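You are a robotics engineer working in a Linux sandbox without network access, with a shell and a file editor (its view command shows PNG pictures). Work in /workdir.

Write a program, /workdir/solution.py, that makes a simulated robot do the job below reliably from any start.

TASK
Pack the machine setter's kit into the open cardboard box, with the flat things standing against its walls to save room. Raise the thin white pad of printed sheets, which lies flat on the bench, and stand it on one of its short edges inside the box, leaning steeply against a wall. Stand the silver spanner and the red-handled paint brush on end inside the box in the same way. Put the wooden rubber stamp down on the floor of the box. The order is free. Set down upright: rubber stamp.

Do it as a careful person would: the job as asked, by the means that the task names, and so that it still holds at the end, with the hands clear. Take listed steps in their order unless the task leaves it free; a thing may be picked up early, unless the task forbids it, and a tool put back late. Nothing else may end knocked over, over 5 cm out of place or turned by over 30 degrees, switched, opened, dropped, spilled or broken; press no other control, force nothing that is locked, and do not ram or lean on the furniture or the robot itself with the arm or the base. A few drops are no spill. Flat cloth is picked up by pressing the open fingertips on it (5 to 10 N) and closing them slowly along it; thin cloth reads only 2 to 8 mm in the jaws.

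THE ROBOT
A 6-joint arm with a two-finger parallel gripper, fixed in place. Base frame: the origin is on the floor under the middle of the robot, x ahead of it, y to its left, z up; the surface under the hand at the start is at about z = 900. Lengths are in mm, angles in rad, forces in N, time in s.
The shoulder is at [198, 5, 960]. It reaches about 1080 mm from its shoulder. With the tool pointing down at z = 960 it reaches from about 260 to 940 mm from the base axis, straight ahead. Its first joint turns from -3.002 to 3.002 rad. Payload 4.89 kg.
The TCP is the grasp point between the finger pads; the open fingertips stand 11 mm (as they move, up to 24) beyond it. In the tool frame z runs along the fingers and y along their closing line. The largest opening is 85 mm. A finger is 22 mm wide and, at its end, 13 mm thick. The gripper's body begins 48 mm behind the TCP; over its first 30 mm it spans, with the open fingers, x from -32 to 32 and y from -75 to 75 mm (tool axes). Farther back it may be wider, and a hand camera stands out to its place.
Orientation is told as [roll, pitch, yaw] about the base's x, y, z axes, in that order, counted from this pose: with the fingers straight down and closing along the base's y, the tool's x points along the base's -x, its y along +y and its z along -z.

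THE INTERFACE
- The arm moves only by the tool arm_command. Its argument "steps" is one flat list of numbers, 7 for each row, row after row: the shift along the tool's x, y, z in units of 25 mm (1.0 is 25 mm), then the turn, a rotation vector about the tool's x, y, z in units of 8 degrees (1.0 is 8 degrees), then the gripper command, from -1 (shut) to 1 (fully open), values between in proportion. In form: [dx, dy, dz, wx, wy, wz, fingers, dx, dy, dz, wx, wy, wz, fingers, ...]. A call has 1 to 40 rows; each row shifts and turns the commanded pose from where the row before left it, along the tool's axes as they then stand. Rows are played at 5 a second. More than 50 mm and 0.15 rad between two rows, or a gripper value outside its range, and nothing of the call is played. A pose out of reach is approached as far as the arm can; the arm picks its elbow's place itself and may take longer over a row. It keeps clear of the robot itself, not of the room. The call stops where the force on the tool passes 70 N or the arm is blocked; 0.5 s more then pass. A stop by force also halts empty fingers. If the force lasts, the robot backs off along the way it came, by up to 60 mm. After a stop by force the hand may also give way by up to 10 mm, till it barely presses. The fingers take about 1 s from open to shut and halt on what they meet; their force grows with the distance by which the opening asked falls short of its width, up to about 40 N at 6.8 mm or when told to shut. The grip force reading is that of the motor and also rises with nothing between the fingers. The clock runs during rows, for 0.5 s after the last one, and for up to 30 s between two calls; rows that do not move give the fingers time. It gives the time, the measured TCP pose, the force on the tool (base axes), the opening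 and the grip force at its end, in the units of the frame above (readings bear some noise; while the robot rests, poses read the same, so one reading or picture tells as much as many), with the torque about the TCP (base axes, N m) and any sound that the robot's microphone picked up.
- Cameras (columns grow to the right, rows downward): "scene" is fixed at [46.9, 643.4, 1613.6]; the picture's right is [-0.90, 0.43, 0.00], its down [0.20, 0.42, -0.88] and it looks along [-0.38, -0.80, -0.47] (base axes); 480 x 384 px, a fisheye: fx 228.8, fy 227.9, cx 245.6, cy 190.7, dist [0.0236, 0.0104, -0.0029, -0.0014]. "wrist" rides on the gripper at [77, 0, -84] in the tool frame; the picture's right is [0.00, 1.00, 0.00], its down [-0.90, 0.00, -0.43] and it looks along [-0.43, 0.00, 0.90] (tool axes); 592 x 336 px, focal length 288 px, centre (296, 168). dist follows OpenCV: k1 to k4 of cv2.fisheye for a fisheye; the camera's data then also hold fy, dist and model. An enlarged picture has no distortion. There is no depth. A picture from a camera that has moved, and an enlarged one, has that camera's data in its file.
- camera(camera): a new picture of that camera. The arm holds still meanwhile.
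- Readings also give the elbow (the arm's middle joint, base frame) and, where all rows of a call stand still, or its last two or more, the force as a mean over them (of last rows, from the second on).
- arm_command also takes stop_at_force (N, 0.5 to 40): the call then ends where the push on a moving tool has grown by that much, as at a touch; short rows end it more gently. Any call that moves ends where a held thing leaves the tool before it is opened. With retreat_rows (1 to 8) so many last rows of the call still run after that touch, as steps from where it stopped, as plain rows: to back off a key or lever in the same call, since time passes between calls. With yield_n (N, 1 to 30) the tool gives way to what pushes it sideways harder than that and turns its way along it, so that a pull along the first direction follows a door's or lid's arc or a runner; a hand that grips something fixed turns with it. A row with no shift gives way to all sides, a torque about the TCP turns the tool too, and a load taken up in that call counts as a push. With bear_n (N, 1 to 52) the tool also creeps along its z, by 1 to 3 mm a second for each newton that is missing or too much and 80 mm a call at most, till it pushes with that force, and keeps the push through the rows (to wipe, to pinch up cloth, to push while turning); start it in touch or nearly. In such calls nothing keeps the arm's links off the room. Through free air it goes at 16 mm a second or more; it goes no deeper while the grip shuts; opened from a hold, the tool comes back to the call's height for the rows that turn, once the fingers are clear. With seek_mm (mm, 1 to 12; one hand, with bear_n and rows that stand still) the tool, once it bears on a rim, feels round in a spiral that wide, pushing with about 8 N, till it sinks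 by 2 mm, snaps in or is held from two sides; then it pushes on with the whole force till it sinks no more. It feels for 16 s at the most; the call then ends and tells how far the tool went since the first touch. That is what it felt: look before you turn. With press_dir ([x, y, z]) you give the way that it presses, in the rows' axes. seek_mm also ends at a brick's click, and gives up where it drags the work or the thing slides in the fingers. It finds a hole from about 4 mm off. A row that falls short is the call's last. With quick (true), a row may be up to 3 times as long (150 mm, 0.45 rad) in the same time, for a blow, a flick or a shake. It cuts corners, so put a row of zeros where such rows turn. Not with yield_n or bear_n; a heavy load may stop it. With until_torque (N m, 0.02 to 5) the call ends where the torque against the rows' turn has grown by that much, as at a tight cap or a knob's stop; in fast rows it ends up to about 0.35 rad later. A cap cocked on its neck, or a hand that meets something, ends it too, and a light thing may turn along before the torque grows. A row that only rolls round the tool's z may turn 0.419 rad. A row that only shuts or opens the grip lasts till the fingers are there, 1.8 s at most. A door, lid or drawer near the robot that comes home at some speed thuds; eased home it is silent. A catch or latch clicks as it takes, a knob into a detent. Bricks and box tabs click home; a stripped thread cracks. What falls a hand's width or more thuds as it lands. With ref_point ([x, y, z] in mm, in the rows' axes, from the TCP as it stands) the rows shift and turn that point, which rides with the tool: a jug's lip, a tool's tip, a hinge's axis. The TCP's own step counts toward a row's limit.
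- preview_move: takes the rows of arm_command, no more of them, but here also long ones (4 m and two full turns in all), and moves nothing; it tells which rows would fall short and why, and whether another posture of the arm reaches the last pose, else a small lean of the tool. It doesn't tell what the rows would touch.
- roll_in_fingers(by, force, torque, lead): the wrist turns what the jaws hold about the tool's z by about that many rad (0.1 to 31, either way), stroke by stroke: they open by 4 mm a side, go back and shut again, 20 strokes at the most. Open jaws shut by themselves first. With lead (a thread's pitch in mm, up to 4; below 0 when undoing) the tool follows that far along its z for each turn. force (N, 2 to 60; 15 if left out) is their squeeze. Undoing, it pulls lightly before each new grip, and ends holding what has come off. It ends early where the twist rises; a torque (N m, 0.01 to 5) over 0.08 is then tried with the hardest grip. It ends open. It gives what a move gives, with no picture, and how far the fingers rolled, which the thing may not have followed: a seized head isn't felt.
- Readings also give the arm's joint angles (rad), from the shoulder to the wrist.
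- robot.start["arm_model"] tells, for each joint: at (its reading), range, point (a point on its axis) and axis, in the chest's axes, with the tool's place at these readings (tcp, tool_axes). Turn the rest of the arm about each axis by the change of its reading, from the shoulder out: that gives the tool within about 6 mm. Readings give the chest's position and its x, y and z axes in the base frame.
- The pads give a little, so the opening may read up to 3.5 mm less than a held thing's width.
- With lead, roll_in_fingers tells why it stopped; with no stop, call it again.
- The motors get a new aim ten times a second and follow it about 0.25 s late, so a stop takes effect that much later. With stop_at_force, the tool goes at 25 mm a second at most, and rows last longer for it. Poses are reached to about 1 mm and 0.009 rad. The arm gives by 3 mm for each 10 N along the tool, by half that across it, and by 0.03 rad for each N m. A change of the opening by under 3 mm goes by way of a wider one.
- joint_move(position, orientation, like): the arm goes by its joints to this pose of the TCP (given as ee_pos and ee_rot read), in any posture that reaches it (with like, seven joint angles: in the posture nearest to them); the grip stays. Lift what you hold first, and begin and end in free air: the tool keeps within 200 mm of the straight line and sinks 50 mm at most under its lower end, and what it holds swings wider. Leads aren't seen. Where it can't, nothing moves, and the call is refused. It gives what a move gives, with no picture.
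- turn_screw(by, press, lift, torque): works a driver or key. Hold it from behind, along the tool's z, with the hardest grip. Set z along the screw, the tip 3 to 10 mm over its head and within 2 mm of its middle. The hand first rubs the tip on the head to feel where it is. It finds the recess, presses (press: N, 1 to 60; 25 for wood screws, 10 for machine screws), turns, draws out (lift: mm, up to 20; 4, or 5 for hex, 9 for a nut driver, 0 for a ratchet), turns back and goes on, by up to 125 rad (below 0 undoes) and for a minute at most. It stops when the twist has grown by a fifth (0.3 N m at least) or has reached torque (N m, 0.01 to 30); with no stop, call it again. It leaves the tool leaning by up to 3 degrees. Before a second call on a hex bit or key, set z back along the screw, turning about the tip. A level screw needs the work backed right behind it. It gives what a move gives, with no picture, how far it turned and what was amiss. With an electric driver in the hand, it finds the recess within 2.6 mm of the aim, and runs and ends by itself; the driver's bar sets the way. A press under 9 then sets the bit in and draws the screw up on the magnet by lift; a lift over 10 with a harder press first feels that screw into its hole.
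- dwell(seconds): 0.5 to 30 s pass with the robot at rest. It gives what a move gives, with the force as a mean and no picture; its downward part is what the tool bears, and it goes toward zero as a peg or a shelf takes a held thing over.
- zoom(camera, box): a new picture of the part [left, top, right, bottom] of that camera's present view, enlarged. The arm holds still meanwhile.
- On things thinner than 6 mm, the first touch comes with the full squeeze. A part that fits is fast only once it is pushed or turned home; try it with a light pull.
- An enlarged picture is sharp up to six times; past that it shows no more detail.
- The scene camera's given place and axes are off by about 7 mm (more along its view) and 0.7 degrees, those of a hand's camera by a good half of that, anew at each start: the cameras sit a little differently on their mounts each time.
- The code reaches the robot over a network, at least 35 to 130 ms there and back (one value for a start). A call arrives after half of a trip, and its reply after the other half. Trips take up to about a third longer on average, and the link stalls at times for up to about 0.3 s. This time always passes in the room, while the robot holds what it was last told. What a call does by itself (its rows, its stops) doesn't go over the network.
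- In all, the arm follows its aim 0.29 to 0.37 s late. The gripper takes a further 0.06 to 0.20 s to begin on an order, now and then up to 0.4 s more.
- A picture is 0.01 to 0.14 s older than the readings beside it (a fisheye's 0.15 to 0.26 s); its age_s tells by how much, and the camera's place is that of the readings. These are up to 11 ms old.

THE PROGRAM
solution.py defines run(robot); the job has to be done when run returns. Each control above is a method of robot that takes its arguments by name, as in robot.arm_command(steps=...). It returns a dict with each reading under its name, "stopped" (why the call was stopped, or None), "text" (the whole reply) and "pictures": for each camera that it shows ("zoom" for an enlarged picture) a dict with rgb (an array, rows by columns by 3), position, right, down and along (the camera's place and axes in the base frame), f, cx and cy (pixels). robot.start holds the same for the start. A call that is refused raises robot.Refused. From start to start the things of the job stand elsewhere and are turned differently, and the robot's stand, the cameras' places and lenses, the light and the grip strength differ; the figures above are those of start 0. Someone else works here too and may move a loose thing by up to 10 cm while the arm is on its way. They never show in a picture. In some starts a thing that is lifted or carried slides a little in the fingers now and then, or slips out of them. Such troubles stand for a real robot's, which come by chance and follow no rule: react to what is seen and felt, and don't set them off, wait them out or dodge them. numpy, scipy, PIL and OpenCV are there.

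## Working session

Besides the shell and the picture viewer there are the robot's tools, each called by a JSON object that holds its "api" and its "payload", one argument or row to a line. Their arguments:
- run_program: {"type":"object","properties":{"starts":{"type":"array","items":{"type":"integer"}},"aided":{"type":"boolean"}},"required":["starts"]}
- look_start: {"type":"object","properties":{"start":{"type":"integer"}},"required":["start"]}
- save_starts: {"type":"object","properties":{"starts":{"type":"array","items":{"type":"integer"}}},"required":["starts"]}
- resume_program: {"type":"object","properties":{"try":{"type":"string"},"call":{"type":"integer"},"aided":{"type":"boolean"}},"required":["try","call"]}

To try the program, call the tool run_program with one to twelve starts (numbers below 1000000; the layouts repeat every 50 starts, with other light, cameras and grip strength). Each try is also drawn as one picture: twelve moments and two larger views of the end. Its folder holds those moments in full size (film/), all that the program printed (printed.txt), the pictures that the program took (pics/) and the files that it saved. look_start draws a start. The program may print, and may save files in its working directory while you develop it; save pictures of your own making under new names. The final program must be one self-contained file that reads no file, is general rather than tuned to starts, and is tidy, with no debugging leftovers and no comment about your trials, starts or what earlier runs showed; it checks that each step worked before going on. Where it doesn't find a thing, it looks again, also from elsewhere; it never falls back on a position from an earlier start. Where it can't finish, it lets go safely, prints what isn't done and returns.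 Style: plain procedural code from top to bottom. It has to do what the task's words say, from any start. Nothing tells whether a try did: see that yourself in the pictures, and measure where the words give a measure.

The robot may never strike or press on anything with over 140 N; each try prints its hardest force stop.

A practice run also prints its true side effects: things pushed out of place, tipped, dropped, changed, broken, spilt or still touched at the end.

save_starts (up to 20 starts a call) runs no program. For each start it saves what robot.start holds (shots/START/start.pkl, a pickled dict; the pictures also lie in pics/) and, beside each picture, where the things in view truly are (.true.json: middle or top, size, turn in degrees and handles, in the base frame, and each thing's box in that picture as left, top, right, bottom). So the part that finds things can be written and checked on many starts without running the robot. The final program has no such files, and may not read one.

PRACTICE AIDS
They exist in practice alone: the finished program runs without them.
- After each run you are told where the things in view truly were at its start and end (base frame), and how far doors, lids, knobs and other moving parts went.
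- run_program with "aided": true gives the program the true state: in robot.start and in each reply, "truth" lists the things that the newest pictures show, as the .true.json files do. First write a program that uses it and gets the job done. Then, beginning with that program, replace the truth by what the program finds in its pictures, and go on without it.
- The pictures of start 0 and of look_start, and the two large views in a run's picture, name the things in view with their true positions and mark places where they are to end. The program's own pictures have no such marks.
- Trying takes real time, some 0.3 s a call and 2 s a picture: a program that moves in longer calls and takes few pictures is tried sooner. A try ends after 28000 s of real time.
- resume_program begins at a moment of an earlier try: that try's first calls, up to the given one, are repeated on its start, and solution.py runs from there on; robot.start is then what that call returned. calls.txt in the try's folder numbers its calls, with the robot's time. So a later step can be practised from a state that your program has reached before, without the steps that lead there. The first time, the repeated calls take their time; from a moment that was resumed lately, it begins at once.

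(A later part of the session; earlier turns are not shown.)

```bash
cd /workdir/src; sed -n 1,330p d_2plan.py
```

```text
# ---------------------------------------------------------------- planning

def slanted(toward, tilt, camera_up=True):
    """Tool axes that lean `tilt` from straight down toward a level direction, with the fingers level."""
    side = np.cross(EZ, toward)
    return tool_axes(toward * np.sin(tilt) - EZ * np.cos(tilt), -side if camera_up else side)


def side_grasp(name, at, end, tilt, camera_up):
    """The tool's pose in the frame of the spanner or the brush, its fingertips astride it on the bench."""
    corner = [-11 if camera_up else 11, 0, tip_z(2 * half_width(name, at) + 25)]
    return tool_at(np.array([at, 0, -SIZE[name][2] / 2]), corner, slanted(end * EX, tilt * DEG, camera_up))


def holding_places(name, T):
    """Where fingers from above can hold a thing in the box: (cost, point, closing direction), in its frame."""
    if name == "spanner":
        return [(abs(x) / 6, x * EX, EY) for x in (0, -25, 25, -45, 45)]
    if name == "brush":
        return [(cost, x * EX, EY) for cost, x in ((0, 28), (6, -38), (10, -70))]
    if T[2, 2] > 0.9:
        return [(0, KNOB_Z * EZ, heading(angle)) for angle in np.arange(4) * np.pi / 4]
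    places = [(0, KNOB_Z * EZ, unit(np.cross(T[2, :3], EZ))), (3, -28 * EZ, EX)]
    places += [(3, x * EX - 28 * EZ, across) for x, across in product((-22, 22), (EY, EZ)) if x * T[2, 0] > -5]
    return [place for place in places if abs(T[2, :3] @ place[2]) < 0.45]


def steep_grasps(name, T):
    """Ways to take a thing from above, between the walls of the box: (cost, kind, tool pose in its frame)."""
    for (cost, point, across), side in product(holding_places(name, T), (1, -1)):
        rolls = (0, 12, -12, 22, -22) if point[2] == KNOB_Z else (0,)
        across = side * across if name == "stamp" else unit(np.cross(T[2, :3], side * EX))
        down = unit(across * (across @ T[2, :3]) - T[2, :3])
        for pitch, roll in product((0, 12, -12, 24, -24, 34, -34), rolls):
            grasp = pose(point, tool_axes(down, across) @ turn(EX, roll * DEG) @ turn(EY, pitch * DEG))
            gap = open_for(name, grasp, True)
            grasp = grasp @ pose((9 - tip_z(gap)) * EZ)
            short = max(ground_under(T) + 1.5 * (name == "stamp") - lowest_tip(T @ grasp, gap), 0)
            askew = abs(pitch) / 8 + abs(roll) / 2 + short / 2 * (name == "stamp")
            yield cost + askew, None, shifted(grasp, short * T[2, :3])


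def grasps(name, for_box):
    """Ways to grip a thing, to put it into the box or just to shift it: (cost, kind, tool pose in its frame)."""
    if name == "stamp":
        tilts = (0, 18, 30) if for_box else (0, 20, 32, 42, 52, 62, 75, 90, 105)
        for tilt, azimuth, beyond in product(tilts, np.arange(24) * np.pi / 12, (-1, 14)):
            askew = abs(np.sin(azimuth))
            grasp = tool_at(KNOB_Z * EZ, [0, 0, beyond], slanted(heading(azimuth), tilt * DEG))
            yield tilt / 6 + 3 * askew + (beyond + 1) / 5, (tilt, round(askew)), grasp
    elif for_box:
        for (end, at, cost), more in product(HOLDS[name], (0, -7, 6)):
            yield cost + abs(more) / 2, (end, more), side_grasp(name, at, end, SLANT[name] + more, True)
    else:
        for (rank, at), end, tilt in product(enumerate(BALANCE[name]), (1, -1), (0, 15, 30)):
            yield 5 * rank + tilt / 5, None, side_grasp(name, at - end * 11 * (tilt == 0), end, tilt, True)


def on_base(grasp):
    """Whether a grasp takes the stamp by its base and not by its knob."""
    return grasp[2, 3] < -12


def grip_width(name, grasp):
    """How wide a thing is between the fingers of a tool that has this pose in its frame."""
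    if name != "stamp":
        return 2 * half_width(name, placed(grasp, [[0, 0, 10]])[0, 0])
    return np.array([62, 32, 21])[np.abs(grasp[:3, 1]).argmax()] if on_base(grasp) else 2 * KNOB_RADIUS


def open_for(name, grasp, tight=False):
    return min(grip_width(name, grasp) + (18 if tight else 30 if name == "stamp" else 25), OPEN)


def ground_under(T):
    return FLOOR_Z if in_box(T) else BENCH_Z


def approach(T, grasp):
    """The tool's way down to a grasp; in the box the last of it runs along the fingers."""
    tool = T @ grasp
    near = tool @ pose(-22 * EZ)
    return [shifted(near, 205 * EZ), near, tool] if in_box(T) else [shifted(tool, HOVER * EZ), tool]


def clear_of_walls(tool, gap, margin):
    balls = np.vstack([finger_balls(gap), hand_balls(gap)])
    return np.min(from_box(placed(tool, balls[:, :3])) - balls[:, 3]) > margin


def clear_of_thing(name, grasp, gap):
    """Whether the open hand keeps off the thing that it is to grip."""
    balls, hand = thing_balls(name), np.vstack([finger_balls(gap), hand_balls(gap)])
    distances = np.linalg.norm(placed(grasp, hand[:, :3])[:, None] - balls[:, :3], axis=-1)
    return np.min(distances - hand[:, 3:] - balls[:, 3]) > 0


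def lowest_tip(tool, gap):
    """The height of the lowest corner of the fingertips."""
    return placed(tool, block((-11, 11), (-gap / 2, gap / 2), [tip_z(gap)]))[:, 2].min()


def detour(goal):
    """A cost for not staying where the tool already is."""
    return min(apart(goal, job.aim) / 20, 8)


def wall_spots(name):
    """Free places at the foot of the walls: (outward direction, point, whether the wall is a long one, offset)."""
    for wall in range(4):
        out = heading(yaw_of(job.box) + wall * np.pi / 2)
        along, middle = np.cross(EZ, out), job.box[:3, 3] + out * BOX_HALF[wall % 2] + (FLOOR_Z - BENCH_Z) * EZ
        others = [moved_balls(job.things[other], thing_balls(other)) for other in job.packed - {"stamp", name}]
        taken = [(ball[:3] - middle) @ along for balls in others for ball in balls if (middle - ball[:3]) @ out < 35]
        for offset in (0, 15, -15, 30, -30, 42, -42) if wall % 2 else (0, 12, -12):
            if all(abs(offset - place) > SIZE[name][1] / 2 + 10 for place in taken):
                yield out, middle + offset * along, wall % 2 == 1, offset


def leaning(name, foot, out, lean, end=1, face=1):
    """The pose of a thing that stands on its `end` with its lower edge at `foot`, leaning outward."""
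    up, inward = EZ * np.cos(lean) + out * np.sin(lean), EZ * np.sin(lean) - out * np.cos(lean)
    axes = np.column_stack([-end * up, np.cross(face * inward, -end * up), face * inward])
    return pose(foot + up * SIZE[name][0] / 2 + inward * SIZE[name][2] / 2, axes)


def plan_stand(grip, least):
    """Where to set the stamp down: tool poses from over the box to the floor."""
    plans = []
    for x, y, yaw in product((0, 20, -20, 40, -40), (0, 15, -15), np.arange(24) * np.pi / 12):
        T = job.box @ flat_pose(x, y, FLOOR_Z - BENCH_Z + SIZE["stamp"][2] / 2, yaw)
        low = T @ np.linalg.inv(grip)
        way = [shifted(low, 225 * EZ), low]
        cost = abs(x) / 8 + abs(y) / 3 + 6 * abs(np.sin(yaw)) + detour(way[0])
        plans.append((cost, [(way, 55, "stamp", grip, True)], SimpleNamespace(way=way, rest=T)))
    return best_plan(plans, least)


def plan_lean(name, grip, least):
    """Where to lean the spanner or the brush: tool poses from over the box to the wall, and away again."""
    end = np.sign(grip[:3, 0] @ grip[:3, 3])
    reach = min(SIZE[name][0] * np.sin(LEAN), (RIM_Z - FLOOR_Z) * np.tan(LEAN))
    gap = grip_width(name, np.linalg.inv(grip)) + 14
    plans = []
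    for (out, point, long_wall, offset), stand_off in product(wall_spots(name), (2.5, 8, 14)):
        low = leaning(name, point - out * (reach + stand_off), out, LEAN, end) @ np.linalg.inv(grip)
        rest = leaning(name, point - out * (reach + stand_off), out, LEAN + stand_off / 170, end)
        clear = -out * (14 if SIZE[name][0] < RIM_Z - FLOOR_Z else 5)
        way = [shifted(low, 225 * EZ + clear), shifted(low, 20 * EZ + clear), shifted(low, 9 * EZ), low]
        back = shifted(low, -28 * low[:3, 2])
        away = [low, back, shifted(back, 130 * EZ)]
        cost = abs(offset) / 10 + (0 if long_wall else 4) + stand_off + crowding(name, point) + detour(way[0])
        plans.append((cost, [(way, gap, name, grip, True), (away, gap, name, None, True)],
                      SimpleNamespace(way=way, away=away, gap=gap, rest=rest, out=out)))
    return best_plan(plans, least)


def crowding(name, point):
    """A cost for standing near what already leans in the box, or where the pad is to lean."""
    places = [job.things[other] for other in job.packed - {"stamp"}]
    if name != "pad" and "pad" not in job.packed and job.pad_place is not None:
        places.append(job.box @ job.pad_place)
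    return sum(max(0, 110 - np.linalg.norm(T[:2, 3] - point[:2])) / 3 for T in places)


def tip_over(foot, out, side):
    """Tool poses in which the inner finger tips the pad from leaning inward to past upright, and withdraws."""
    poses = []
    for share in np.linspace(0, 1, 8):
        lean, tilt = PAD_TILT - share * (PAD_TILT + 5 * DEG), PAD_TILT + share * 5 * DEG
        tip = foot - 3 * out + (EZ * np.cos(lean) - out * np.sin(lean)) * (122 + 13 * share)
        axes = tool_axes(out * np.sin(tilt) - EZ * np.cos(tilt), side * out)
        poses.append(tool_at(tip, [0, -side * PAD_GAP / 2, tip_z(PAD_GAP)], axes))
    return poses + [shifted(poses[-1], 25 * EZ), shifted(poses[-1], 130 * EZ)]


def plan_pad(grip, least):
    """Where to lean the pad; for the last stretch it is tilted away from the wall, which leaves room for the hand."""
    plans = []
    for (out, point, long_wall, offset), side in product(wall_spots("pad"), (1, -1)):
        foot = point - PAD_FOOT * out
        axes = tool_axes(out * np.sin(PAD_TILT) - EZ * np.cos(PAD_TILT), side * out)
        low = tool_at(foot + EZ, placed(grip, [[SIZE["pad"][0] / 2, 0, 0]])[0], axes)
        high = pose(foot, turn(np.cross(EZ, out), PAD_TILT + 8 * DEG)) @ shifted(low, -foot)
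        way = [shifted(high, 225 * EZ), shifted(high, 95 * EZ), shifted(low, 20 * EZ), low]
        rest = leaning("pad", foot + 3 * out, out, np.arcsin((PAD_FOOT - 3) / SIZE["pad"][0]))
        cost = abs(offset) / 10 + (6 if long_wall else 0) + crowding("pad", point) + detour(way[0])
        legs = [(way, PAD_GAP, "pad", grip, True), (tip_over(foot, out, side), PAD_GAP, "pad", None, True)]
        plans.append((cost, legs, SimpleNamespace(way=way, rest=rest, out=out, side=side)))
    return best_plan(plans, least)


def plan_place(name, grip, least):
    if name == "stamp":
        return plan_stand(grip, least)
    return plan_pad(grip, least) if name == "pad" else plan_lean(name, grip, least)


def fits_box(name, kind, grip, least):
    """Whether the box has a place for a thing that is held in this kind of grip."""
    key = (name, kind, np.clip(least, 4, 7))
    if key not in job.fits:
        job.fits[key] = plan_place(name, grip, key[2]) is not None
    return job.fits[key]


def box_has_room(name):
    if name == "pad":
        return fits_box(name, None, pad_grip(1), 4)
    return any(fits_box(name, kind, np.linalg.inv(grasp), 4) for _, kind, grasp in grasps(name, True))


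def bad_luck(tool):
    """A cost for trying again what has not worked."""
    return sum(20 for failed in job.failed if apart(failed, tool) < 20)


def best_grasp(name, T, choices, least):
    """Of these (cost, kind, tool pose in the thing's frame) the best (kind, pose) for a thing at T, or None."""
    plans, boxed = [], in_box(T)
    margin = min(least, 4) if boxed and not stands_well(name, T) else -1
    for cost, kind, grasp in choices:
        gap, tool = open_for(name, grasp, boxed), T @ grasp
        if name == "stamp" and lowest_tip(tool, gap) < ground_under(T) + 1:
            continue
        if name == "stamp" and (boxed or kind is None) and not clear_of_thing(name, grasp, gap):
            continue
        if clear_of_walls(tool, gap, margin) and (least <= 0 or bad_luck(tool) < 40):
            legs = [(approach(T, grasp), gap, name, None, True)]
            plans.append((cost + bad_luck(tool), legs, (kind, grasp)))
    return best_plan(plans, least)


def plan_grasp(name, T, least, dearest=np.inf):
    """The best tool pose, in the thing's frame, that can take it at T and put it into the box; or None."""
    choices = [choice for choice in grasps(name, True) if choice[0] <= dearest]
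    while (best := best_grasp(name, T, choices, least)) is not None:
        if fits_box(name, best[0], np.linalg.inv(best[1]), least):
            return best[1]
        choices = [choice for choice in choices if choice[1] != best[0]]
    return None


def plan_shift(name, least):
    """The best tool pose, in the thing's frame, that can take it to a better place on the bench; or None."""
    T = job.things[name]
    choices = list(steep_grasps(name, T) if in_box(T) else grasps(name, False))
    if name == "stamp" and T[2, 2] < 0.5 and not in_box(T):
        choices += [(cost + 25, kind, grasp) for cost, kind, grasp in steep_grasps(name, T)]
    for _ in range(4):
        best = best_grasp(name, T, choices, least)
        if best is None or in_box(T) or plan_set_down(name, np.linalg.inv(best[1])) is not None:
        choices = [choice for choice in choices if apart(choice[2], best[1]) > 35]
    return None


def plan_set_down(name, grip, choosy=True):
    """Where on the bench to put a held thing, if choosy so that it can be taken well from there.

    A fallen stamp that can't be stood up with this grip is put down as it lay.
    """
    gap, T = open_for(name, np.linalg.inv(grip)), job.things[name]
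    fallen = name == "stamp" and T[2, 2] < 0.5
    manners = (False,) if not fallen else (True,) if in_box(T) or on_base(np.linalg.inv(grip)) else (False, True)
    for lying, (_, goal) in product(manners, open_places(name)):
        if lying:
            goal = pose([*goal[:2, 3], T[2, 3] - ground_under(T) + BENCH_Z], goal[:3, :3] @ T[:3, :3])
        low = goal @ np.linalg.inv(grip)
        if free_place(name, goal) and room_along([shifted(low, 1.5 * HOVER * EZ), low], gap, name, grip, True) > 9:
            choices = (choice for choice in grasps(name, not lying) if choice[0] <= (15 if lying else 5))
            choices = (choice for choice in choices if job.fits.get((name, choice[1], 7), True))
            if not choosy or best_grasp(name, goal, choices, 12) is not None:
                return SimpleNamespace(low=low, gap=gap, rest=goal)
    return None


def presses(name, gap):
    """Ways to put both fingertips on a flat thing: (cost, tool pose in the thing's frame)."""
    top = 1.0 if name == "spanner" else SIZE[name][2] / 2
    spots = [(0, 0)] if gap else product((0, -30, 30, -55, 55), (0, -30, 30))
    azimuths, tilts = np.arange(0, 360, 90 if gap else 22.5) * DEG, (0, 15, 28, 42) + (54,) * (gap == SHUT)
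    for spot, azimuth, tilt, camera_up in product(spots, azimuths, tilts, (True, False)):
        x, y = (np.add(spot, np.outer((-1, 1), heading(azimuth + np.pi / 2)[:2]) * (gap / 2 + 4))).T
        if (tilt or camera_up) and np.all(np.abs(y) < half_width(name, x)):
            edge = 0 if tilt == 0 else -11 if camera_up else 11
            axes = slanted(heading(azimuth), tilt * DEG, camera_up)
            press = tool_at(np.array([*spot, top]), [edge, 0, tip_z(gap)], axes)
            yield tilt / 4 + np.hypot(*spot) / 8 + (0 if camera_up else 8), press


def free_presses(name, gap, least):
    """The cheapest presses for which the hand has room where the thing lies."""
    T = job.things[name]
    free = ((cost, press) for cost, press in sorted(presses(name, gap), key=lambda entry: entry[0])
            if room_along([T @ press, shifted(T @ press, HOVER * EZ)], gap, name, None, True) >= least)
    return list(islice(free, 12))


def pinch_way(T, side, dip, aside):
    """Tool poses that bring the jaws, pointing `dip` below level, round the pad's free end and raise it into line."""
    along = unit(T[:3, 0] * [1, 1, 0])
    z, up = along * np.cos(dip) - EZ * np.sin(dip), along * np.sin(dip) + EZ * np.cos(dip)
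    axes, length = tool_axes(z, side * up), SIZE["pad"][0]
    far_end = T[:3, 3] + T[:3, 0] * length / 2 - 3 * EZ + aside * axes[:, 0]
    poses, first = [], np.arcsin(-T[2, 0])
    for share, slope in zip(np.linspace(0, 1, 6), np.linspace(first, max(first, dip - 5.5 * DEG), 6)):
        near_end = far_end - length * (along * np.cos(slope) - EZ * np.sin(slope))
        poses.append(tool_at(near_end, [0, side * (5 * (1 - share) - PINCH_GAP / 2), tip_z(PINCH_GAP) - 28], axes))
    back = shifted(poses[0], -45 * z)
    return [shifted(back, (150 if in_box(T) else 90) * EZ), back] + poses


def pad_grip(side, aside=0):
    return pose([-aside, 0, 73.5], np.column_stack([EZ, side * EX, side * EY]))


def plan_pinch(T, least):
    """The tool's way to pinch the pad's end, over the bench's edge or propped up in the box; or None."""
    boxed, plans = in_box(T), []
    if T[:3, 0] @ (-EZ if boxed else job.bench[:3, 0]) < 0:
        T = T @ pose([0, 0, 0], turn(EZ, np.pi))
    if boxed:
        dips = [dip for dip in np.arange(50, 91, 5) * DEG if -0.1 < dip + np.arcsin(T[2, 0]) < 0.82]
        choices = [(dip * 8 + abs(aside) / 10, dip, aside, 0, 170) for dip in dips for aside in (0, 20, -20, 36, -36)]
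    else:
        choices = [(0, PINCH, 0, 90, 45), (5, PINCH, 0, 40, 45)]
    for side, (cost, dip, aside, inward, high) in product((1, -1), choices):
```

```bash
cd /workdir/src; sed -n 330,581p d_2plan.py; cat d_1know.py
```

```text
    for side, (cost, dip, aside, inward, high) in product((1, -1), choices):
        way, grip = pinch_way(T, side, dip, aside), pad_grip(side, aside)
        lift = [shifted(way[-1], up * EZ + on * T[:3, 0]) for up, on in ((0, 0), (25, min(inward, 15)), (high, inward))]
        if not boxed or all(clear_of_walls(tool, PINCH_GAP, 2) for tool in way):
            legs = [(way, PINCH_GAP, "pad", None, True), (lift, 6, "pad", None if boxed else grip, True)]
            plans.append((cost + bad_luck(way[2]), legs, SimpleNamespace(way=way, lift=lift, grip=grip)))
    return best_plan(plans, least)


def open_places(name, on_edge=False):
    """Poses for a thing along the front of the bench or over its edge, nearest first, with their cost."""
    T, z = job.things[name], SIZE[name][2] / 2
    alongs = np.arange(job.bench_ends[0] + 120, job.bench_ends[1] - 120, 35)
    if on_edge:
        goals = [(abs(yaw) / 4, flat_pose(26 * np.cos(yaw * DEG), along, z, (yaw + flip) * DEG))
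                 for along, yaw, flip in product(alongs, (0, 15, -15, 25, -25), (0, 180))]
    else:
        goals = [(cost, flat_pose(depth, along, z, yaw)) for (depth, cost), along, yaw
                 in product(((100, 3), (150, 0), (200, 0)), alongs[::2], np.arange(12) * np.pi / 6)]
    goals = [(cost, job.bench @ goal) for cost, goal in goals]
    goals = [(cost + between(goal, T) / 30 + 3 * abs(wrap(yaw_of(goal) - yaw_of(T))), goal)
             for cost, goal in goals if np.any(np.abs(within(job.box, goal[:3, 3])[:2]) > BOX_HALF + 90)]
    return sorted(goals, key=lambda entry: entry[0])


def bench_room(name, poses):
    """For each of these poses of a thing, its distance from the box, the clutter and the rest of the kit."""
    balls = thing_balls(name)
    points = placed(poses, balls[:, :3])
    return (np.minimum(from_box(points), from_others(points, name)) - balls[:, 3]).min(-1)


def free_place(name, T):
    return bench_room(name, T[None])[0] > 25


def slides_freely(name, stations):
    room = bench_room(name, line(stations))
    return np.all(room >= np.minimum(room[0] - 1.5 + np.arange(len(room)), 12))


def best_slide(name, gap, pressing, ways, least):
    """Of these presses and these ways for a thing, the pair that leaves the hand most room; or None.

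    The fingertips press a little behind the thing's middle line, so that they don't slip off it.
    """
    plans = []
    for (cost, press), way in product(pressing, ways):
        press = shifted(press, np.clip(-within(way[0], way[-1][:3, 3])[1] / 8, -3.5, 3.5) * EY)
        stations = list(line(way) @ press) + [shifted(way[-1] @ press, 130 * EZ)]
        legs = [(stations, gap, name, None, True)]
        plans.append((cost + 2 * len(way), legs, SimpleNamespace(gap=gap, press=press, way=way)))
    return best_plan(plans, least)


def handy(name, T, least):
    """Whether a flat thing could be taken at T, even if it gets there a little off."""
    if name != "pad":
        return plan_grasp(name, T, least + 8, 5) is not None
    return all(plan_pinch(shifted(T, aside * least * job.bench[:3, 1]), least + 8) for aside in (0, 1.5, -1.5))


def plan_slide(name, least):
    """How to slide a thing, under two spread fingertips, to where it can be taken; or None."""
    T, pressing = job.things[name], free_presses(name, PRESS_GAP, least)
    for _, goal in open_places(name, name == "pad")[:260] if pressing else []:
        ways = [[T, goal]] + [[T, pose(T[:3, 3] + share * (goal[:3, 3] - T[:3, 3]), axes), goal]
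                              for share, axes in ((0.6, T[:3, :3]), (0.0, goal[:3, :3]))]
        ways = [way for way in ways if slides_freely(name, way)]
        if ways and handy(name, goal, least):
            plan = best_slide(name, PRESS_GAP, pressing, ways, least)
            if plan is not None:
                return plan
    return None


def plan_nudge(name, least):
    """How to draw a thing out of a tight corner under the shut fingers; or None."""
    T, pressing = job.things[name], free_presses(name, SHUT, least)
    goals = np.array([shifted(T, far * heading(k * np.pi / 8)) for far in (30, 60, 100, 150) for k in range(16)])
    goals = np.concatenate([[T], goals[on_bench(goals[:, :3, 3], 60)]])
    depth = within(job.bench, goals[:, :3, 3])[:, 0]
    worth = np.minimum(bench_room(name, goals), 70) - np.abs(depth - 120) / 4
    for k in np.argsort(-worth) if pressing else []:
        if worth[k] > worth[0] + 5 and slides_freely(name, [T, goals[k]]):
            plan = best_slide(name, SHUT, pressing, [[T, goals[k]]], least)
            if plan is not None:
                return plan
    return None


def fingertip_on(point, axes, low=1.0):
    """The pose with these axes in which the shut fingertips touch a point: at their lowest corner if low is 1."""
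    return tool_at(point, low * np.array([-11, -6, 0]) * np.sign(np.round(axes[2], 2)) + tip_z(SHUT) * EZ, axes)


def draw_spots(name):
    """The balls of a thing in the box on which a fingertip can bear."""
    balls = thing_balls(name)
    balls = np.delete(balls, (8, 9), 0) if name == "stamp" else balls[np.abs(balls[:, 1]) < 10][::2] * [1, 0, 1, 1]
    balls = moved_balls(job.things[name], balls)
    beside = np.linalg.norm(balls[:, None, :2] - balls[:, :2], axis=-1) < 14
    covered = (beside & (balls[:, 2] > balls[:, None, 2] + 8)).any(1) & (name == "stamp")
    return balls[~covered & (balls[:, 2] < FLOOR_Z + 70)]


def plan_draw(name, least):
    """How to draw a thing that lies by a wall toward the middle of the box, under the shut fingers; or None."""
    T = job.things[name]
    inward = (job.box[:3, 3] - T[:3, 3]) * [1, 1, 0]
    angles = yaw_of(job.box) + np.arange(8) * np.pi / 4
    plans = []
    slants = [(0, 1), (10, 1), (18, 1), (28, 1)] + [(12, 0), (18, 0), (12, -0.7), (18, -0.7)] * (name != "stamp")
    for ball, (tilt, low), azimuth, spin in product(draw_spots(name), slants, angles, angles):
        top, tipping, upright = ball[:3] + ball[3] * EZ, np.cross(heading(azimuth), EZ), tool_axes(-EZ, heading(spin))
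        start = fingertip_on(top, turn(tipping, tilt * DEG) @ upright, low)
        if (tilt or azimuth == angles[0]) and clear_of_walls(start, SHUT, least):
            cost = tilt * (2 - low) / 5 + np.linalg.norm(ball[:2] - T[:2, 3]) / 6 + 5 * (ball[3] == KNOB_RADIUS)
            for share, left in product((0.9, 0.7, 0.45), (1, 0.3)):
                end = fingertip_on(top + share * inward, turn(tipping, left * tilt * DEG) @ upright, low)
                if clear_of_walls(end, SHUT, least):
                    legs = [([shifted(start, 225 * EZ), start, end, shifted(end, 225 * EZ)], SHUT, name, None, True)]
                    plans.append((cost + bad_luck(start) + 20 * (1 - share) + 2 * (1 - left), legs, [start, end]))
                    break
    return best_plan(sorted(plans, key=lambda plan: plan[0])[:250], least, 14)


def plan_push(name, point, out, push, least):
    """How the tips of the shut fingers can push a thing at a point, so far in a level direction; or None."""
    plans = []
    angles = np.arange(12) * np.pi / 6
    for tilt, azimuth, spin, aside in product((6, 12, 19, 27, 35), angles, angles, (0, 7, -7)):
        axes = turn(turn(EZ, azimuth) @ out, tilt * DEG) @ tool_axes(-EZ, turn(EZ, spin) @ out)
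        corners = block((-11, 11), (-13, 13), [tip_z(SHUT)]) @ axes.T
        touch = pose(point - tip_z(SHUT) * axes[:, 2] * [1, 1, 0] - corners[:, 2].min() * EZ, axes)
        touch = shifted(touch, aside * np.cross(EZ, out) - out * (np.ptp(corners @ out) / 2 + 3))
        start, end = shifted(touch, -12 * out), shifted(touch, push * out)
        if clear_of_walls(start, SHUT, least) and clear_of_walls(end, SHUT, least):
            legs = [([shifted(start, 225 * EZ), start], SHUT, None, None, True), ([start, end], SHUT, name, None, True)]
            plans.append((tilt / 5 + abs(aside) + bad_luck(start), legs, [start, end]))
    return best_plan(plans, least, 14)


def plan_prop(name, least):
    """How to push the foot of a thing that leans too flat toward its wall; or None."""
    T = job.things[name]
    up = T[:3, 0] * np.sign(T[2, 0])
    if up[2] < np.sin(40 * DEG) or in_box(up_end(name, T), -27):
        return None
    out, foot = unit(up * [1, 1, 0]), up_end(name, T, -1)[:3, 3] * [1, 1, 0] + (FLOOR_Z + 2) * EZ
    return plan_push(name, foot, out, min(SIZE[name][0] * (up @ out - np.sin(LEAN)), 32), least)


def plan_topple(name, least):
    """How to push over a thing that stands free on an edge, in the box toward the nearer wall; or None."""
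    T = job.things[name]
    facing = unit(T[:3, 2] * [1, 1, 0])
    out = max(facing, -facing, key=lambda way: beyond_box(T[:3, 3] + 120 * way))
    if in_box(T):
        return plan_push(name, up_end(name, T, 0.7)[:3, 3], out, 18, least)
    return plan_push(name, T[:3, 3], out, 22, least) or plan_push(name, T[:3, 3], -out, 22, least)


def overhangs(T):
    """Whether the pad lies with one end far enough over the edge to be pinched."""
    slant = abs(T[:3, 0] @ job.bench[:3, 0])
    return slant > 0.85 and 8 < within(job.bench, T[:3, 3])[0] / slant < 34


def move_in_box(name):
    """What to do next with a thing that has fallen over in the box: (kind of move, its plan), or None."""
    T = job.things[name]
    for least in (9, 4, 0):
        if name != "stamp" and (plan := plan_prop(name, least - 4)) is not None:
            return "push", plan
        if name == "pad":
            if T[2, 0] ** 2 > 0.04 > T[2, 1] ** 2 and (plan := plan_pinch(T, least)) is not None:
                return "pinch", plan
            if abs(T[2, 2]) < 0.08 and (plan := plan_topple(name, least)) is not None:
                return "push", plan
            continue
        if (grasp := plan_grasp(name, T, least)) is not None:
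            return "take", grasp
        grasp = plan_shift(name, least)
        if grasp is not None and (bad_luck(T @ grasp) == 0 or least == 0):
            return "shift", grasp
        if not in_box(T, -88) and not stands_well(name, T) and (plan := plan_draw(name, least)) is not None:
            return "draw", plan
    return None


def move_on_bench(name):
    """What to do next with a thing on the bench: (kind of move, its plan), or None."""
    T = job.things[name]
    if name == "spanner" and abs(T[2, 2]) < 0.5:
        return (plan := plan_topple(name, 3)) and ("push", plan)
    for least, dearest in ((10, 8), (4, np.inf), (-3, np.inf)) if box_has_room(name) else ():
        if name == "pad":
            if overhangs(T) and (plan := plan_pinch(T, least)) is not None:
                return "pinch", plan
        elif (grasp := plan_grasp(name, T, least, dearest)) is not None:
            return "take", grasp
        elif (grasp := plan_shift(name, least)) is not None:
            return "shift", grasp
        if name in ("pad", "spanner") and (plan := plan_slide(name, least)) is not None:
            return "slide", plan
        if name != "stamp" and least < 10 and (plan := plan_nudge(name, least)) is not None:
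            return "slide", plan
    return None


def next_move(name):
    job.fits = {}
    if name in SLANT and (plan := plan_pad(pad_grip(1), 4)) is not None:
        job.pad_place = np.linalg.inv(job.box) @ plan.rest
    return move_in_box(name) if in_box(job.things[name]) else move_on_bench(name)


def plan_box_shift(name):
    """How to slide the box a little out of the arm's way to a thing: tool poses on its floor, or None."""
    box, things, plans = job.box, job.things, []
    walls = placed(box, np.vstack([outline("box", 3) * [1, 1, 0] + height * EZ for height in (10, 50, 100)]))
    middle = box[:3, 3] + (FLOOR_Z - BENCH_Z) * EZ
    for by in [BOX_SHIFT * heading(yaw_of(job.bench) + angle) for angle in np.array([0, 45, -45, 90, -90]) * DEG]:
        job.things = {other: T for other, T in things.items() if not in_box(T)}
        if from_others(walls + by, None).min() > 8:
            job.box = shifted(box, by)
            grasp = plan_shift(name, 3)
            job.box, job.things = box, things
            for spin in np.arange(4) * np.pi / 2 if grasp is not None else ():
                press = tool_at(middle, tip_z(40) * EZ, tool_axes(-EZ, heading(yaw_of(box) + spin)))
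                way = [shifted(press, 225 * EZ), press, shifted(press, by), shifted(press, by + 225 * EZ)]
                legs = [(way[:2], 40, None, None, True), (way[2:], 40, None, None, True)]
                plans.append((detour(way[0]), legs, way))
    job.things = things
    return best_plan(plans)


def plan_unpack(name):
    """Which packed thing to take out again so that this one gets room, and how: (its name, grasp), or None."""
    things, packed = job.things, job.packed
    movable = [other for other in ORDER if other in packed - {"pad"}]
    for out in [out for count in (1, 2, 3) for out in combinations(movable, count)]:
        job.things = {other: T for other, T in things.items() if other not in out}
        job.packed, job.fits = packed - set(out), {}
        helps = move_in_box(name) is not None if in_box(things[name]) else box_has_room(name)
        job.things, job.packed = things, packed
        for other in out if helps else ():
            best = best_grasp(other, things[other], grasps(other, True), 3)
            if best is not None:
                return other, best[1]
    return None


# ---------------------------------------------------------------- keeping track of the bench

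def on_bench(points, margin=0.0):
    depth, along = np.moveaxis(within(job.bench, points)[..., :2], -1, 0)
    return (depth > margin) & (along > job.bench_ends[0] + margin) & (along < job.bench_ends[1] - margin)


def map_clutter():
    """Keep of the surveyed points those that belong to neither the box nor the kit, as columns on the bench."""
    keep = from_box(job.points) > 6
    for name, T in job.things.items():
        balls = moved_balls(T, thing_balls(name))
        gaps, nearest = cKDTree(balls[:, :2]).query(job.points[:, :2])
        keep &= gaps - balls[nearest, 3] > 11
    job.points = job.points[keep]
    cells = np.unique(np.round(job.points / [4, 4, 8]), axis=0) * [4, 4, 8]
    columns = np.vstack([cells - drop * EZ for drop in range(0, 190, 8)])
    job.clutter = cKDTree(np.unique(columns[columns[:, 2] > BENCH_Z], axis=0))


def match_on_bench(name, views, middle, half, bonus=0.0):
    """The likeliest (likeness, pose) of a thing of the kit on the bench within `half` of the frame `middle`."""
    masks = [beside_box(view) for view in views]
    if name == "stamp":
        def allowed(point):
            return on_bench(point, -10) and np.all(np.abs(within(middle, point)[:2]) < np.add(half, 20))
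        return match_stamp(views, masks, allowed)
    plane = flat_pose(*middle[:2, 3], BENCH_Z + FACE_Z[name], yaw_of(middle))
    sink = (SIZE[name][2] / 2 - FACE_Z[name]) * EZ
    found = [[(likeness, shifted(T, sink)) for likeness, T in match(looks_of(face), views, masks, plane, half, bonus)]
             for face in (faces(name) if name == "pad" else [name])]
    if name == "spanner" and len(views) == 1:
        return likeliest(closer_look(views[0], [T for likeness, T in found[0] if likeness > 0.28]))
    return likeliest(best for best, *_ in found)


def spot(name, views, middle, half, bonus=0.0, doubt=1.0):
    """The pose of a thing on the bench, or None; with doubt under 1 a poorer likeness will do."""
    likeness, T = match_on_bench(name, views, middle, half, bonus)
    log("spot", name, likeness, T)
    return T if likeness > SURE[name] * doubt else None


def spot_in_box(name, views):
    """How likely a thing is in the box, on a scale where 1 is sure, and its pose there."""
    likeness, T = likeliest_in_box(name, views)
    log("deep", name, likeness, T, *views)
    return likeness / SURE_IN_BOX[name], T


def spot_box(views, middle, half):
    """The pose of the box, from its rim, within `half` of the frame `middle`; or None."""
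    plane = flat_pose(*middle[:2, 3], RIM_Z, yaw_of(middle))
    likeness, T = match(looks_of("box"), views, [beside_held(view) for view in views], plane, half)[0]
    log("spot", "box", likeness, T)
    if likeness < SURE["box"]:
        return None
    return flat_pose(*T[:2, 3], BENCH_Z, yaw_of(middle) + wrap(2 * (yaw_of(T) - yaw_of(middle))) / 2)


def whole_bench():
    return job.bench @ pose([260, job.bench_ends.mean(), 0]), (260, np.ptp(job.bench_ends) / 2)


def survey():
    """Find the bench, the box, the kit and the clutter."""
    job.gap = SHUT
    for azimuth in (0, 0.5, -0.5):
        views = [sweep_to(620 * heading(azimuth), -6 * DEG)]
        if views[0] is not None and find_bench(views):
            break
    else:
        raise Setback("the bench was not found")
    job.box = None
    for shift in (0, 45):
        views += survey_views(shift)
        calibrate(views)
        balance_white(views)
        for view in views:
            view.free = hand_free(view, SHUT)
        find_bench(views)
        job.box = spot_box(views, *whole_bench())
        if job.box is not None:
            break
    else:
        raise Setback("the box was not found")
    job.points = placed(job.bench, block(np.arange(20, BACK_DEPTH, 30), np.arange(*job.bench_ends, 30), [150]))
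    map_clutter()
    map_bench(filled_in(views))


def filled_in(views):
    """These pictures, and more of the stretches of the bench that the sweep could not reach."""
    for count, along in enumerate(np.arange(500, job.bench_ends[0] + 120, -80)):
        if min(abs(within(job.bench, view.pose[:3, 3])[1] - along) for view in views) > 55:
            target = placed(job.bench, [[160 if count % 2 else 270, along, 0]])[0]
            try:
                views = views + [look_at(target, 500, yaw_of(job.bench))]
            except Setback:
                continue
    return views


def map_bench(views):
    """Note where the kit lies on the bench, and what else stands there."""
    for name in sorted(set(SIZE) - boxed_things()):
        T = spot(name, views, *whole_bench())
        if T is not None:
            job.things[name] = T
    points = surface_points(views, [beside_box(view) for view in views], np.arange(BENCH_Z - 16, BENCH_Z + 180, 8))
    points = points[(points[:, 2] > BENCH_Z + 10) & on_bench(points, -12)]
    job.points = points[cKDTree(points).query(points, 14)[0][:, -1] < 9]
    map_clutter()


def fresh_views():
    """New pictures of the whole bench."""
    job.gap = SHUT
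    look_at(placed(job.bench, [[150, 500, 0]])[0], 520)
    return filled_in(survey_views(job.dice.uniform(-45, 45)))


def look_at(target, height, square=None, aside=np.zeros(3)):
    """A picture of a point from about so high above it, if possible with the picture's top along `square`."""
    inward = unit((ARM_BASE - target) * [1, 1, 0])
    plans = []
    for lower, nearer, top in product((0, 40, 80), (0, 35, 100, 200, 300), np.arange(12) * np.pi / 6):
        top = top + (0 if square is None else square)
        goal = camera_pose(target + aside + (height - lower) * EZ + nearer * inward, target, heading(top), 9 * DEG)
        Q = joints_for(goal[None])
        if Q is not None:
            askew = 0 if square is None else abs(np.sin(top - square))
            cost = lower / 10 + nearer / 8 + 7 * askew + 1.5 * np.linalg.norm(Q[0] - job.joints)
            plans.append((cost, [([goal], *load())], goal))
    goal = best_plan(plans, 15, 30)
    if goal is None:
        raise Setback("there is no place to look from")
    travel(goal)
    return snap()


def find_box():
    """Look down into the box and bring its pose, and that of what is in it, up to date."""
    job.lost.add("box")
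    for height in (330, 330, 380, 380):
        view = look_at(job.box[:3, 3] + (RIM_Z - BENCH_Z) * EZ, height, yaw_of(job.box) + np.pi / 2)
        box = spot_box([view], job.box, (150, 150))
        if box is not None:
            change, moved = box @ np.linalg.inv(job.box), apart(box, job.box)
            job.things.update({name: change @ T for name, T in job.things.items() if in_box(T)})
            job.box = box
            if moved < 25:
                job.lost.discard("box")
                return view
    raise Setback("the box was not found again")


def box_views():
    """Pictures of the inside of the box from over its four sides."""
    return [look_at(job.box[:3, 3] + 60 * EZ, 380, yaw_of(job.box) + np.pi / 2, job.box[:3, :3] @ [x, y, 0])
            for x, y in ((85, 0), (0, 65), (-85, 0), (0, -65))]


def up_end(name, T, share=1.0):
    """The frame of a thing, moved along it toward its higher end by this share of the way."""
    return shifted(T, share * SIZE[name][0] / 2 * np.sign(T[2, 0]) * T[:3, 0])


def stands_well(name, T):
    """Whether a thing is in the box, the stamp upright and the others leaning steeply on a wall."""
    if name == "stamp":
        return in_box(T) and T[2, 2] > 0.98
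    return in_box(T) and abs(T[2, 0]) > np.sin(STEEP) and not in_box(up_end(name, T), -27)


def record(name, T):
    """Note where a thing was seen, and whether it counts as packed; the stamp only does once it was set down."""
    job.things[name] = T
    job.lost.discard(name)
    if not stands_well(name, T):
        job.packed.discard(name)
    elif name != "stamp":
        job.packed.add(name)


def check_box():
    """Make sure that what has been packed still stands as it should; what has fallen shows well on the floor."""
    job.gap = OPEN
    view, views = find_box(), None
    for name in [name for name in ORDER if name in job.packed]:
        likeness, T = seen_in_box(name, view)
        log("inbox", name, likeness, T)
        if likeness < SURE["packed"] or not stands_well(name, T):
            views = views or box_views()
            sureness, T = spot_in_box(name, views)
            if sureness < (0.8 if between(T, job.things[name]) < 30 else 1):
                continue
        record(name, T)


def view_round(place):
    """A picture of the bench round a place; the camera keeps to the side away from the box."""
    point = np.array([*place[:2, 3], BENCH_Z])
    return look_at(point, 420, aside=unit(point - job.box[:3, 3]) * job.dice.uniform(10, 70) * in_box(place, 150))


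def look_round(name, place):
    """The pose of a thing on the bench round a place, or None."""
    return spot(name, [view_round(place)], place, (220, 220))


def spanner_on_edge(place):
    """The pose of the spanner if it stands on its thin edge round a place, or None."""
    view, plane = view_round(place), flat_pose(*place[:2, 3], BENCH_Z + 13, yaw_of(place))
    for likeness, T in match(looks_of("spanner edge"), [view], [beside_box(view)], plane, (220, 220)):
        line_of = placed(T, block(range(-80, 81, 20), [0], [0]))
        log("edge", likeness, T)
        if likeness > SURE["spanner"] and on_bench(line_of, 15).all() and from_others(line_of, "spanner").min() > 8:
            return T @ pose([0, 0, 0], turn(EX, np.pi / 2))
    return None


def sightings(name):
    """Poses of a thing, or None, from one place to look after the other; a doubtful one comes last."""
    last, sureness = job.things.get(name), None
    if last is not None and not in_box(last):
        yield look_round(name, last)
    if last is not None and in_box(last, 200):
        check_box()
        sureness, boxed = spot_in_box(name, box_views())
        yield boxed if sureness > 1 else None
    else:
        yield from sightings_on_bench(name)
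    sides = [job.box @ pose([*(BOX_HALF + 70) * side, 0]) for side in ((1, 0), (0, 1), (-1, 0), (0, -1))]
    for side in sorted(sides, key=lambda side: between(side, job.things.get(name, job.bench))):
        if on_bench(side[:3, 3], -40):
            yield look_round(name, side)
    if sureness is None:
        sureness, boxed = spot_in_box(name, box_views())
    else:
        yield from sightings_on_bench(name)
    yield boxed if sureness > 0.8 else None
    if name == "spanner" and last is not None:
        yield spanner_on_edge(last)


def sightings_on_bench(name):
    guess = spot(name, fresh_views(), *whole_bench(), doubt=0.5)
    if guess is not None:
        yield look_round(name, guess)


def search(name):
    """Look for a thing round its last place, in the box and all over the bench."""
    new = name not in job.things
    job.lost.add(name)
    T = next((T for T in sightings(name) if T is not None), None)
    if T is None:
        raise Setback(f"the {name} was not found")
    record(name, T)
    if new:
        map_clutter()


def still_there(name, last):
    """Whether a thing is about at its last pose; if it looks the same both ways round, it is taken the old way."""
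    T = job.things[name]
    if name in ("pad", "stamp") and T[:3, 0] @ last[:3, 0] < 0 and T[2, 2] > 0.9:
        T = job.things[name] = T @ pose([0, 0, 0], turn(EZ, np.pi))
    return between(T, last) < 12 and T[:3, 0] @ last[:3, 0] > (0.9 if name == "stamp" else 0.99)


def look_again(name):
    """Look at a thing from here, and from better places if it is not as expected; tells whether it is."""
    last = job.things[name]
    T = None if in_box(last) else spot(name, [snap()], last, (60, 60), 0.08)
    if T is not None:
        job.things[name] = T
    if T is None or not still_there(name, last):
        search(name)
    return still_there(name, last)
```

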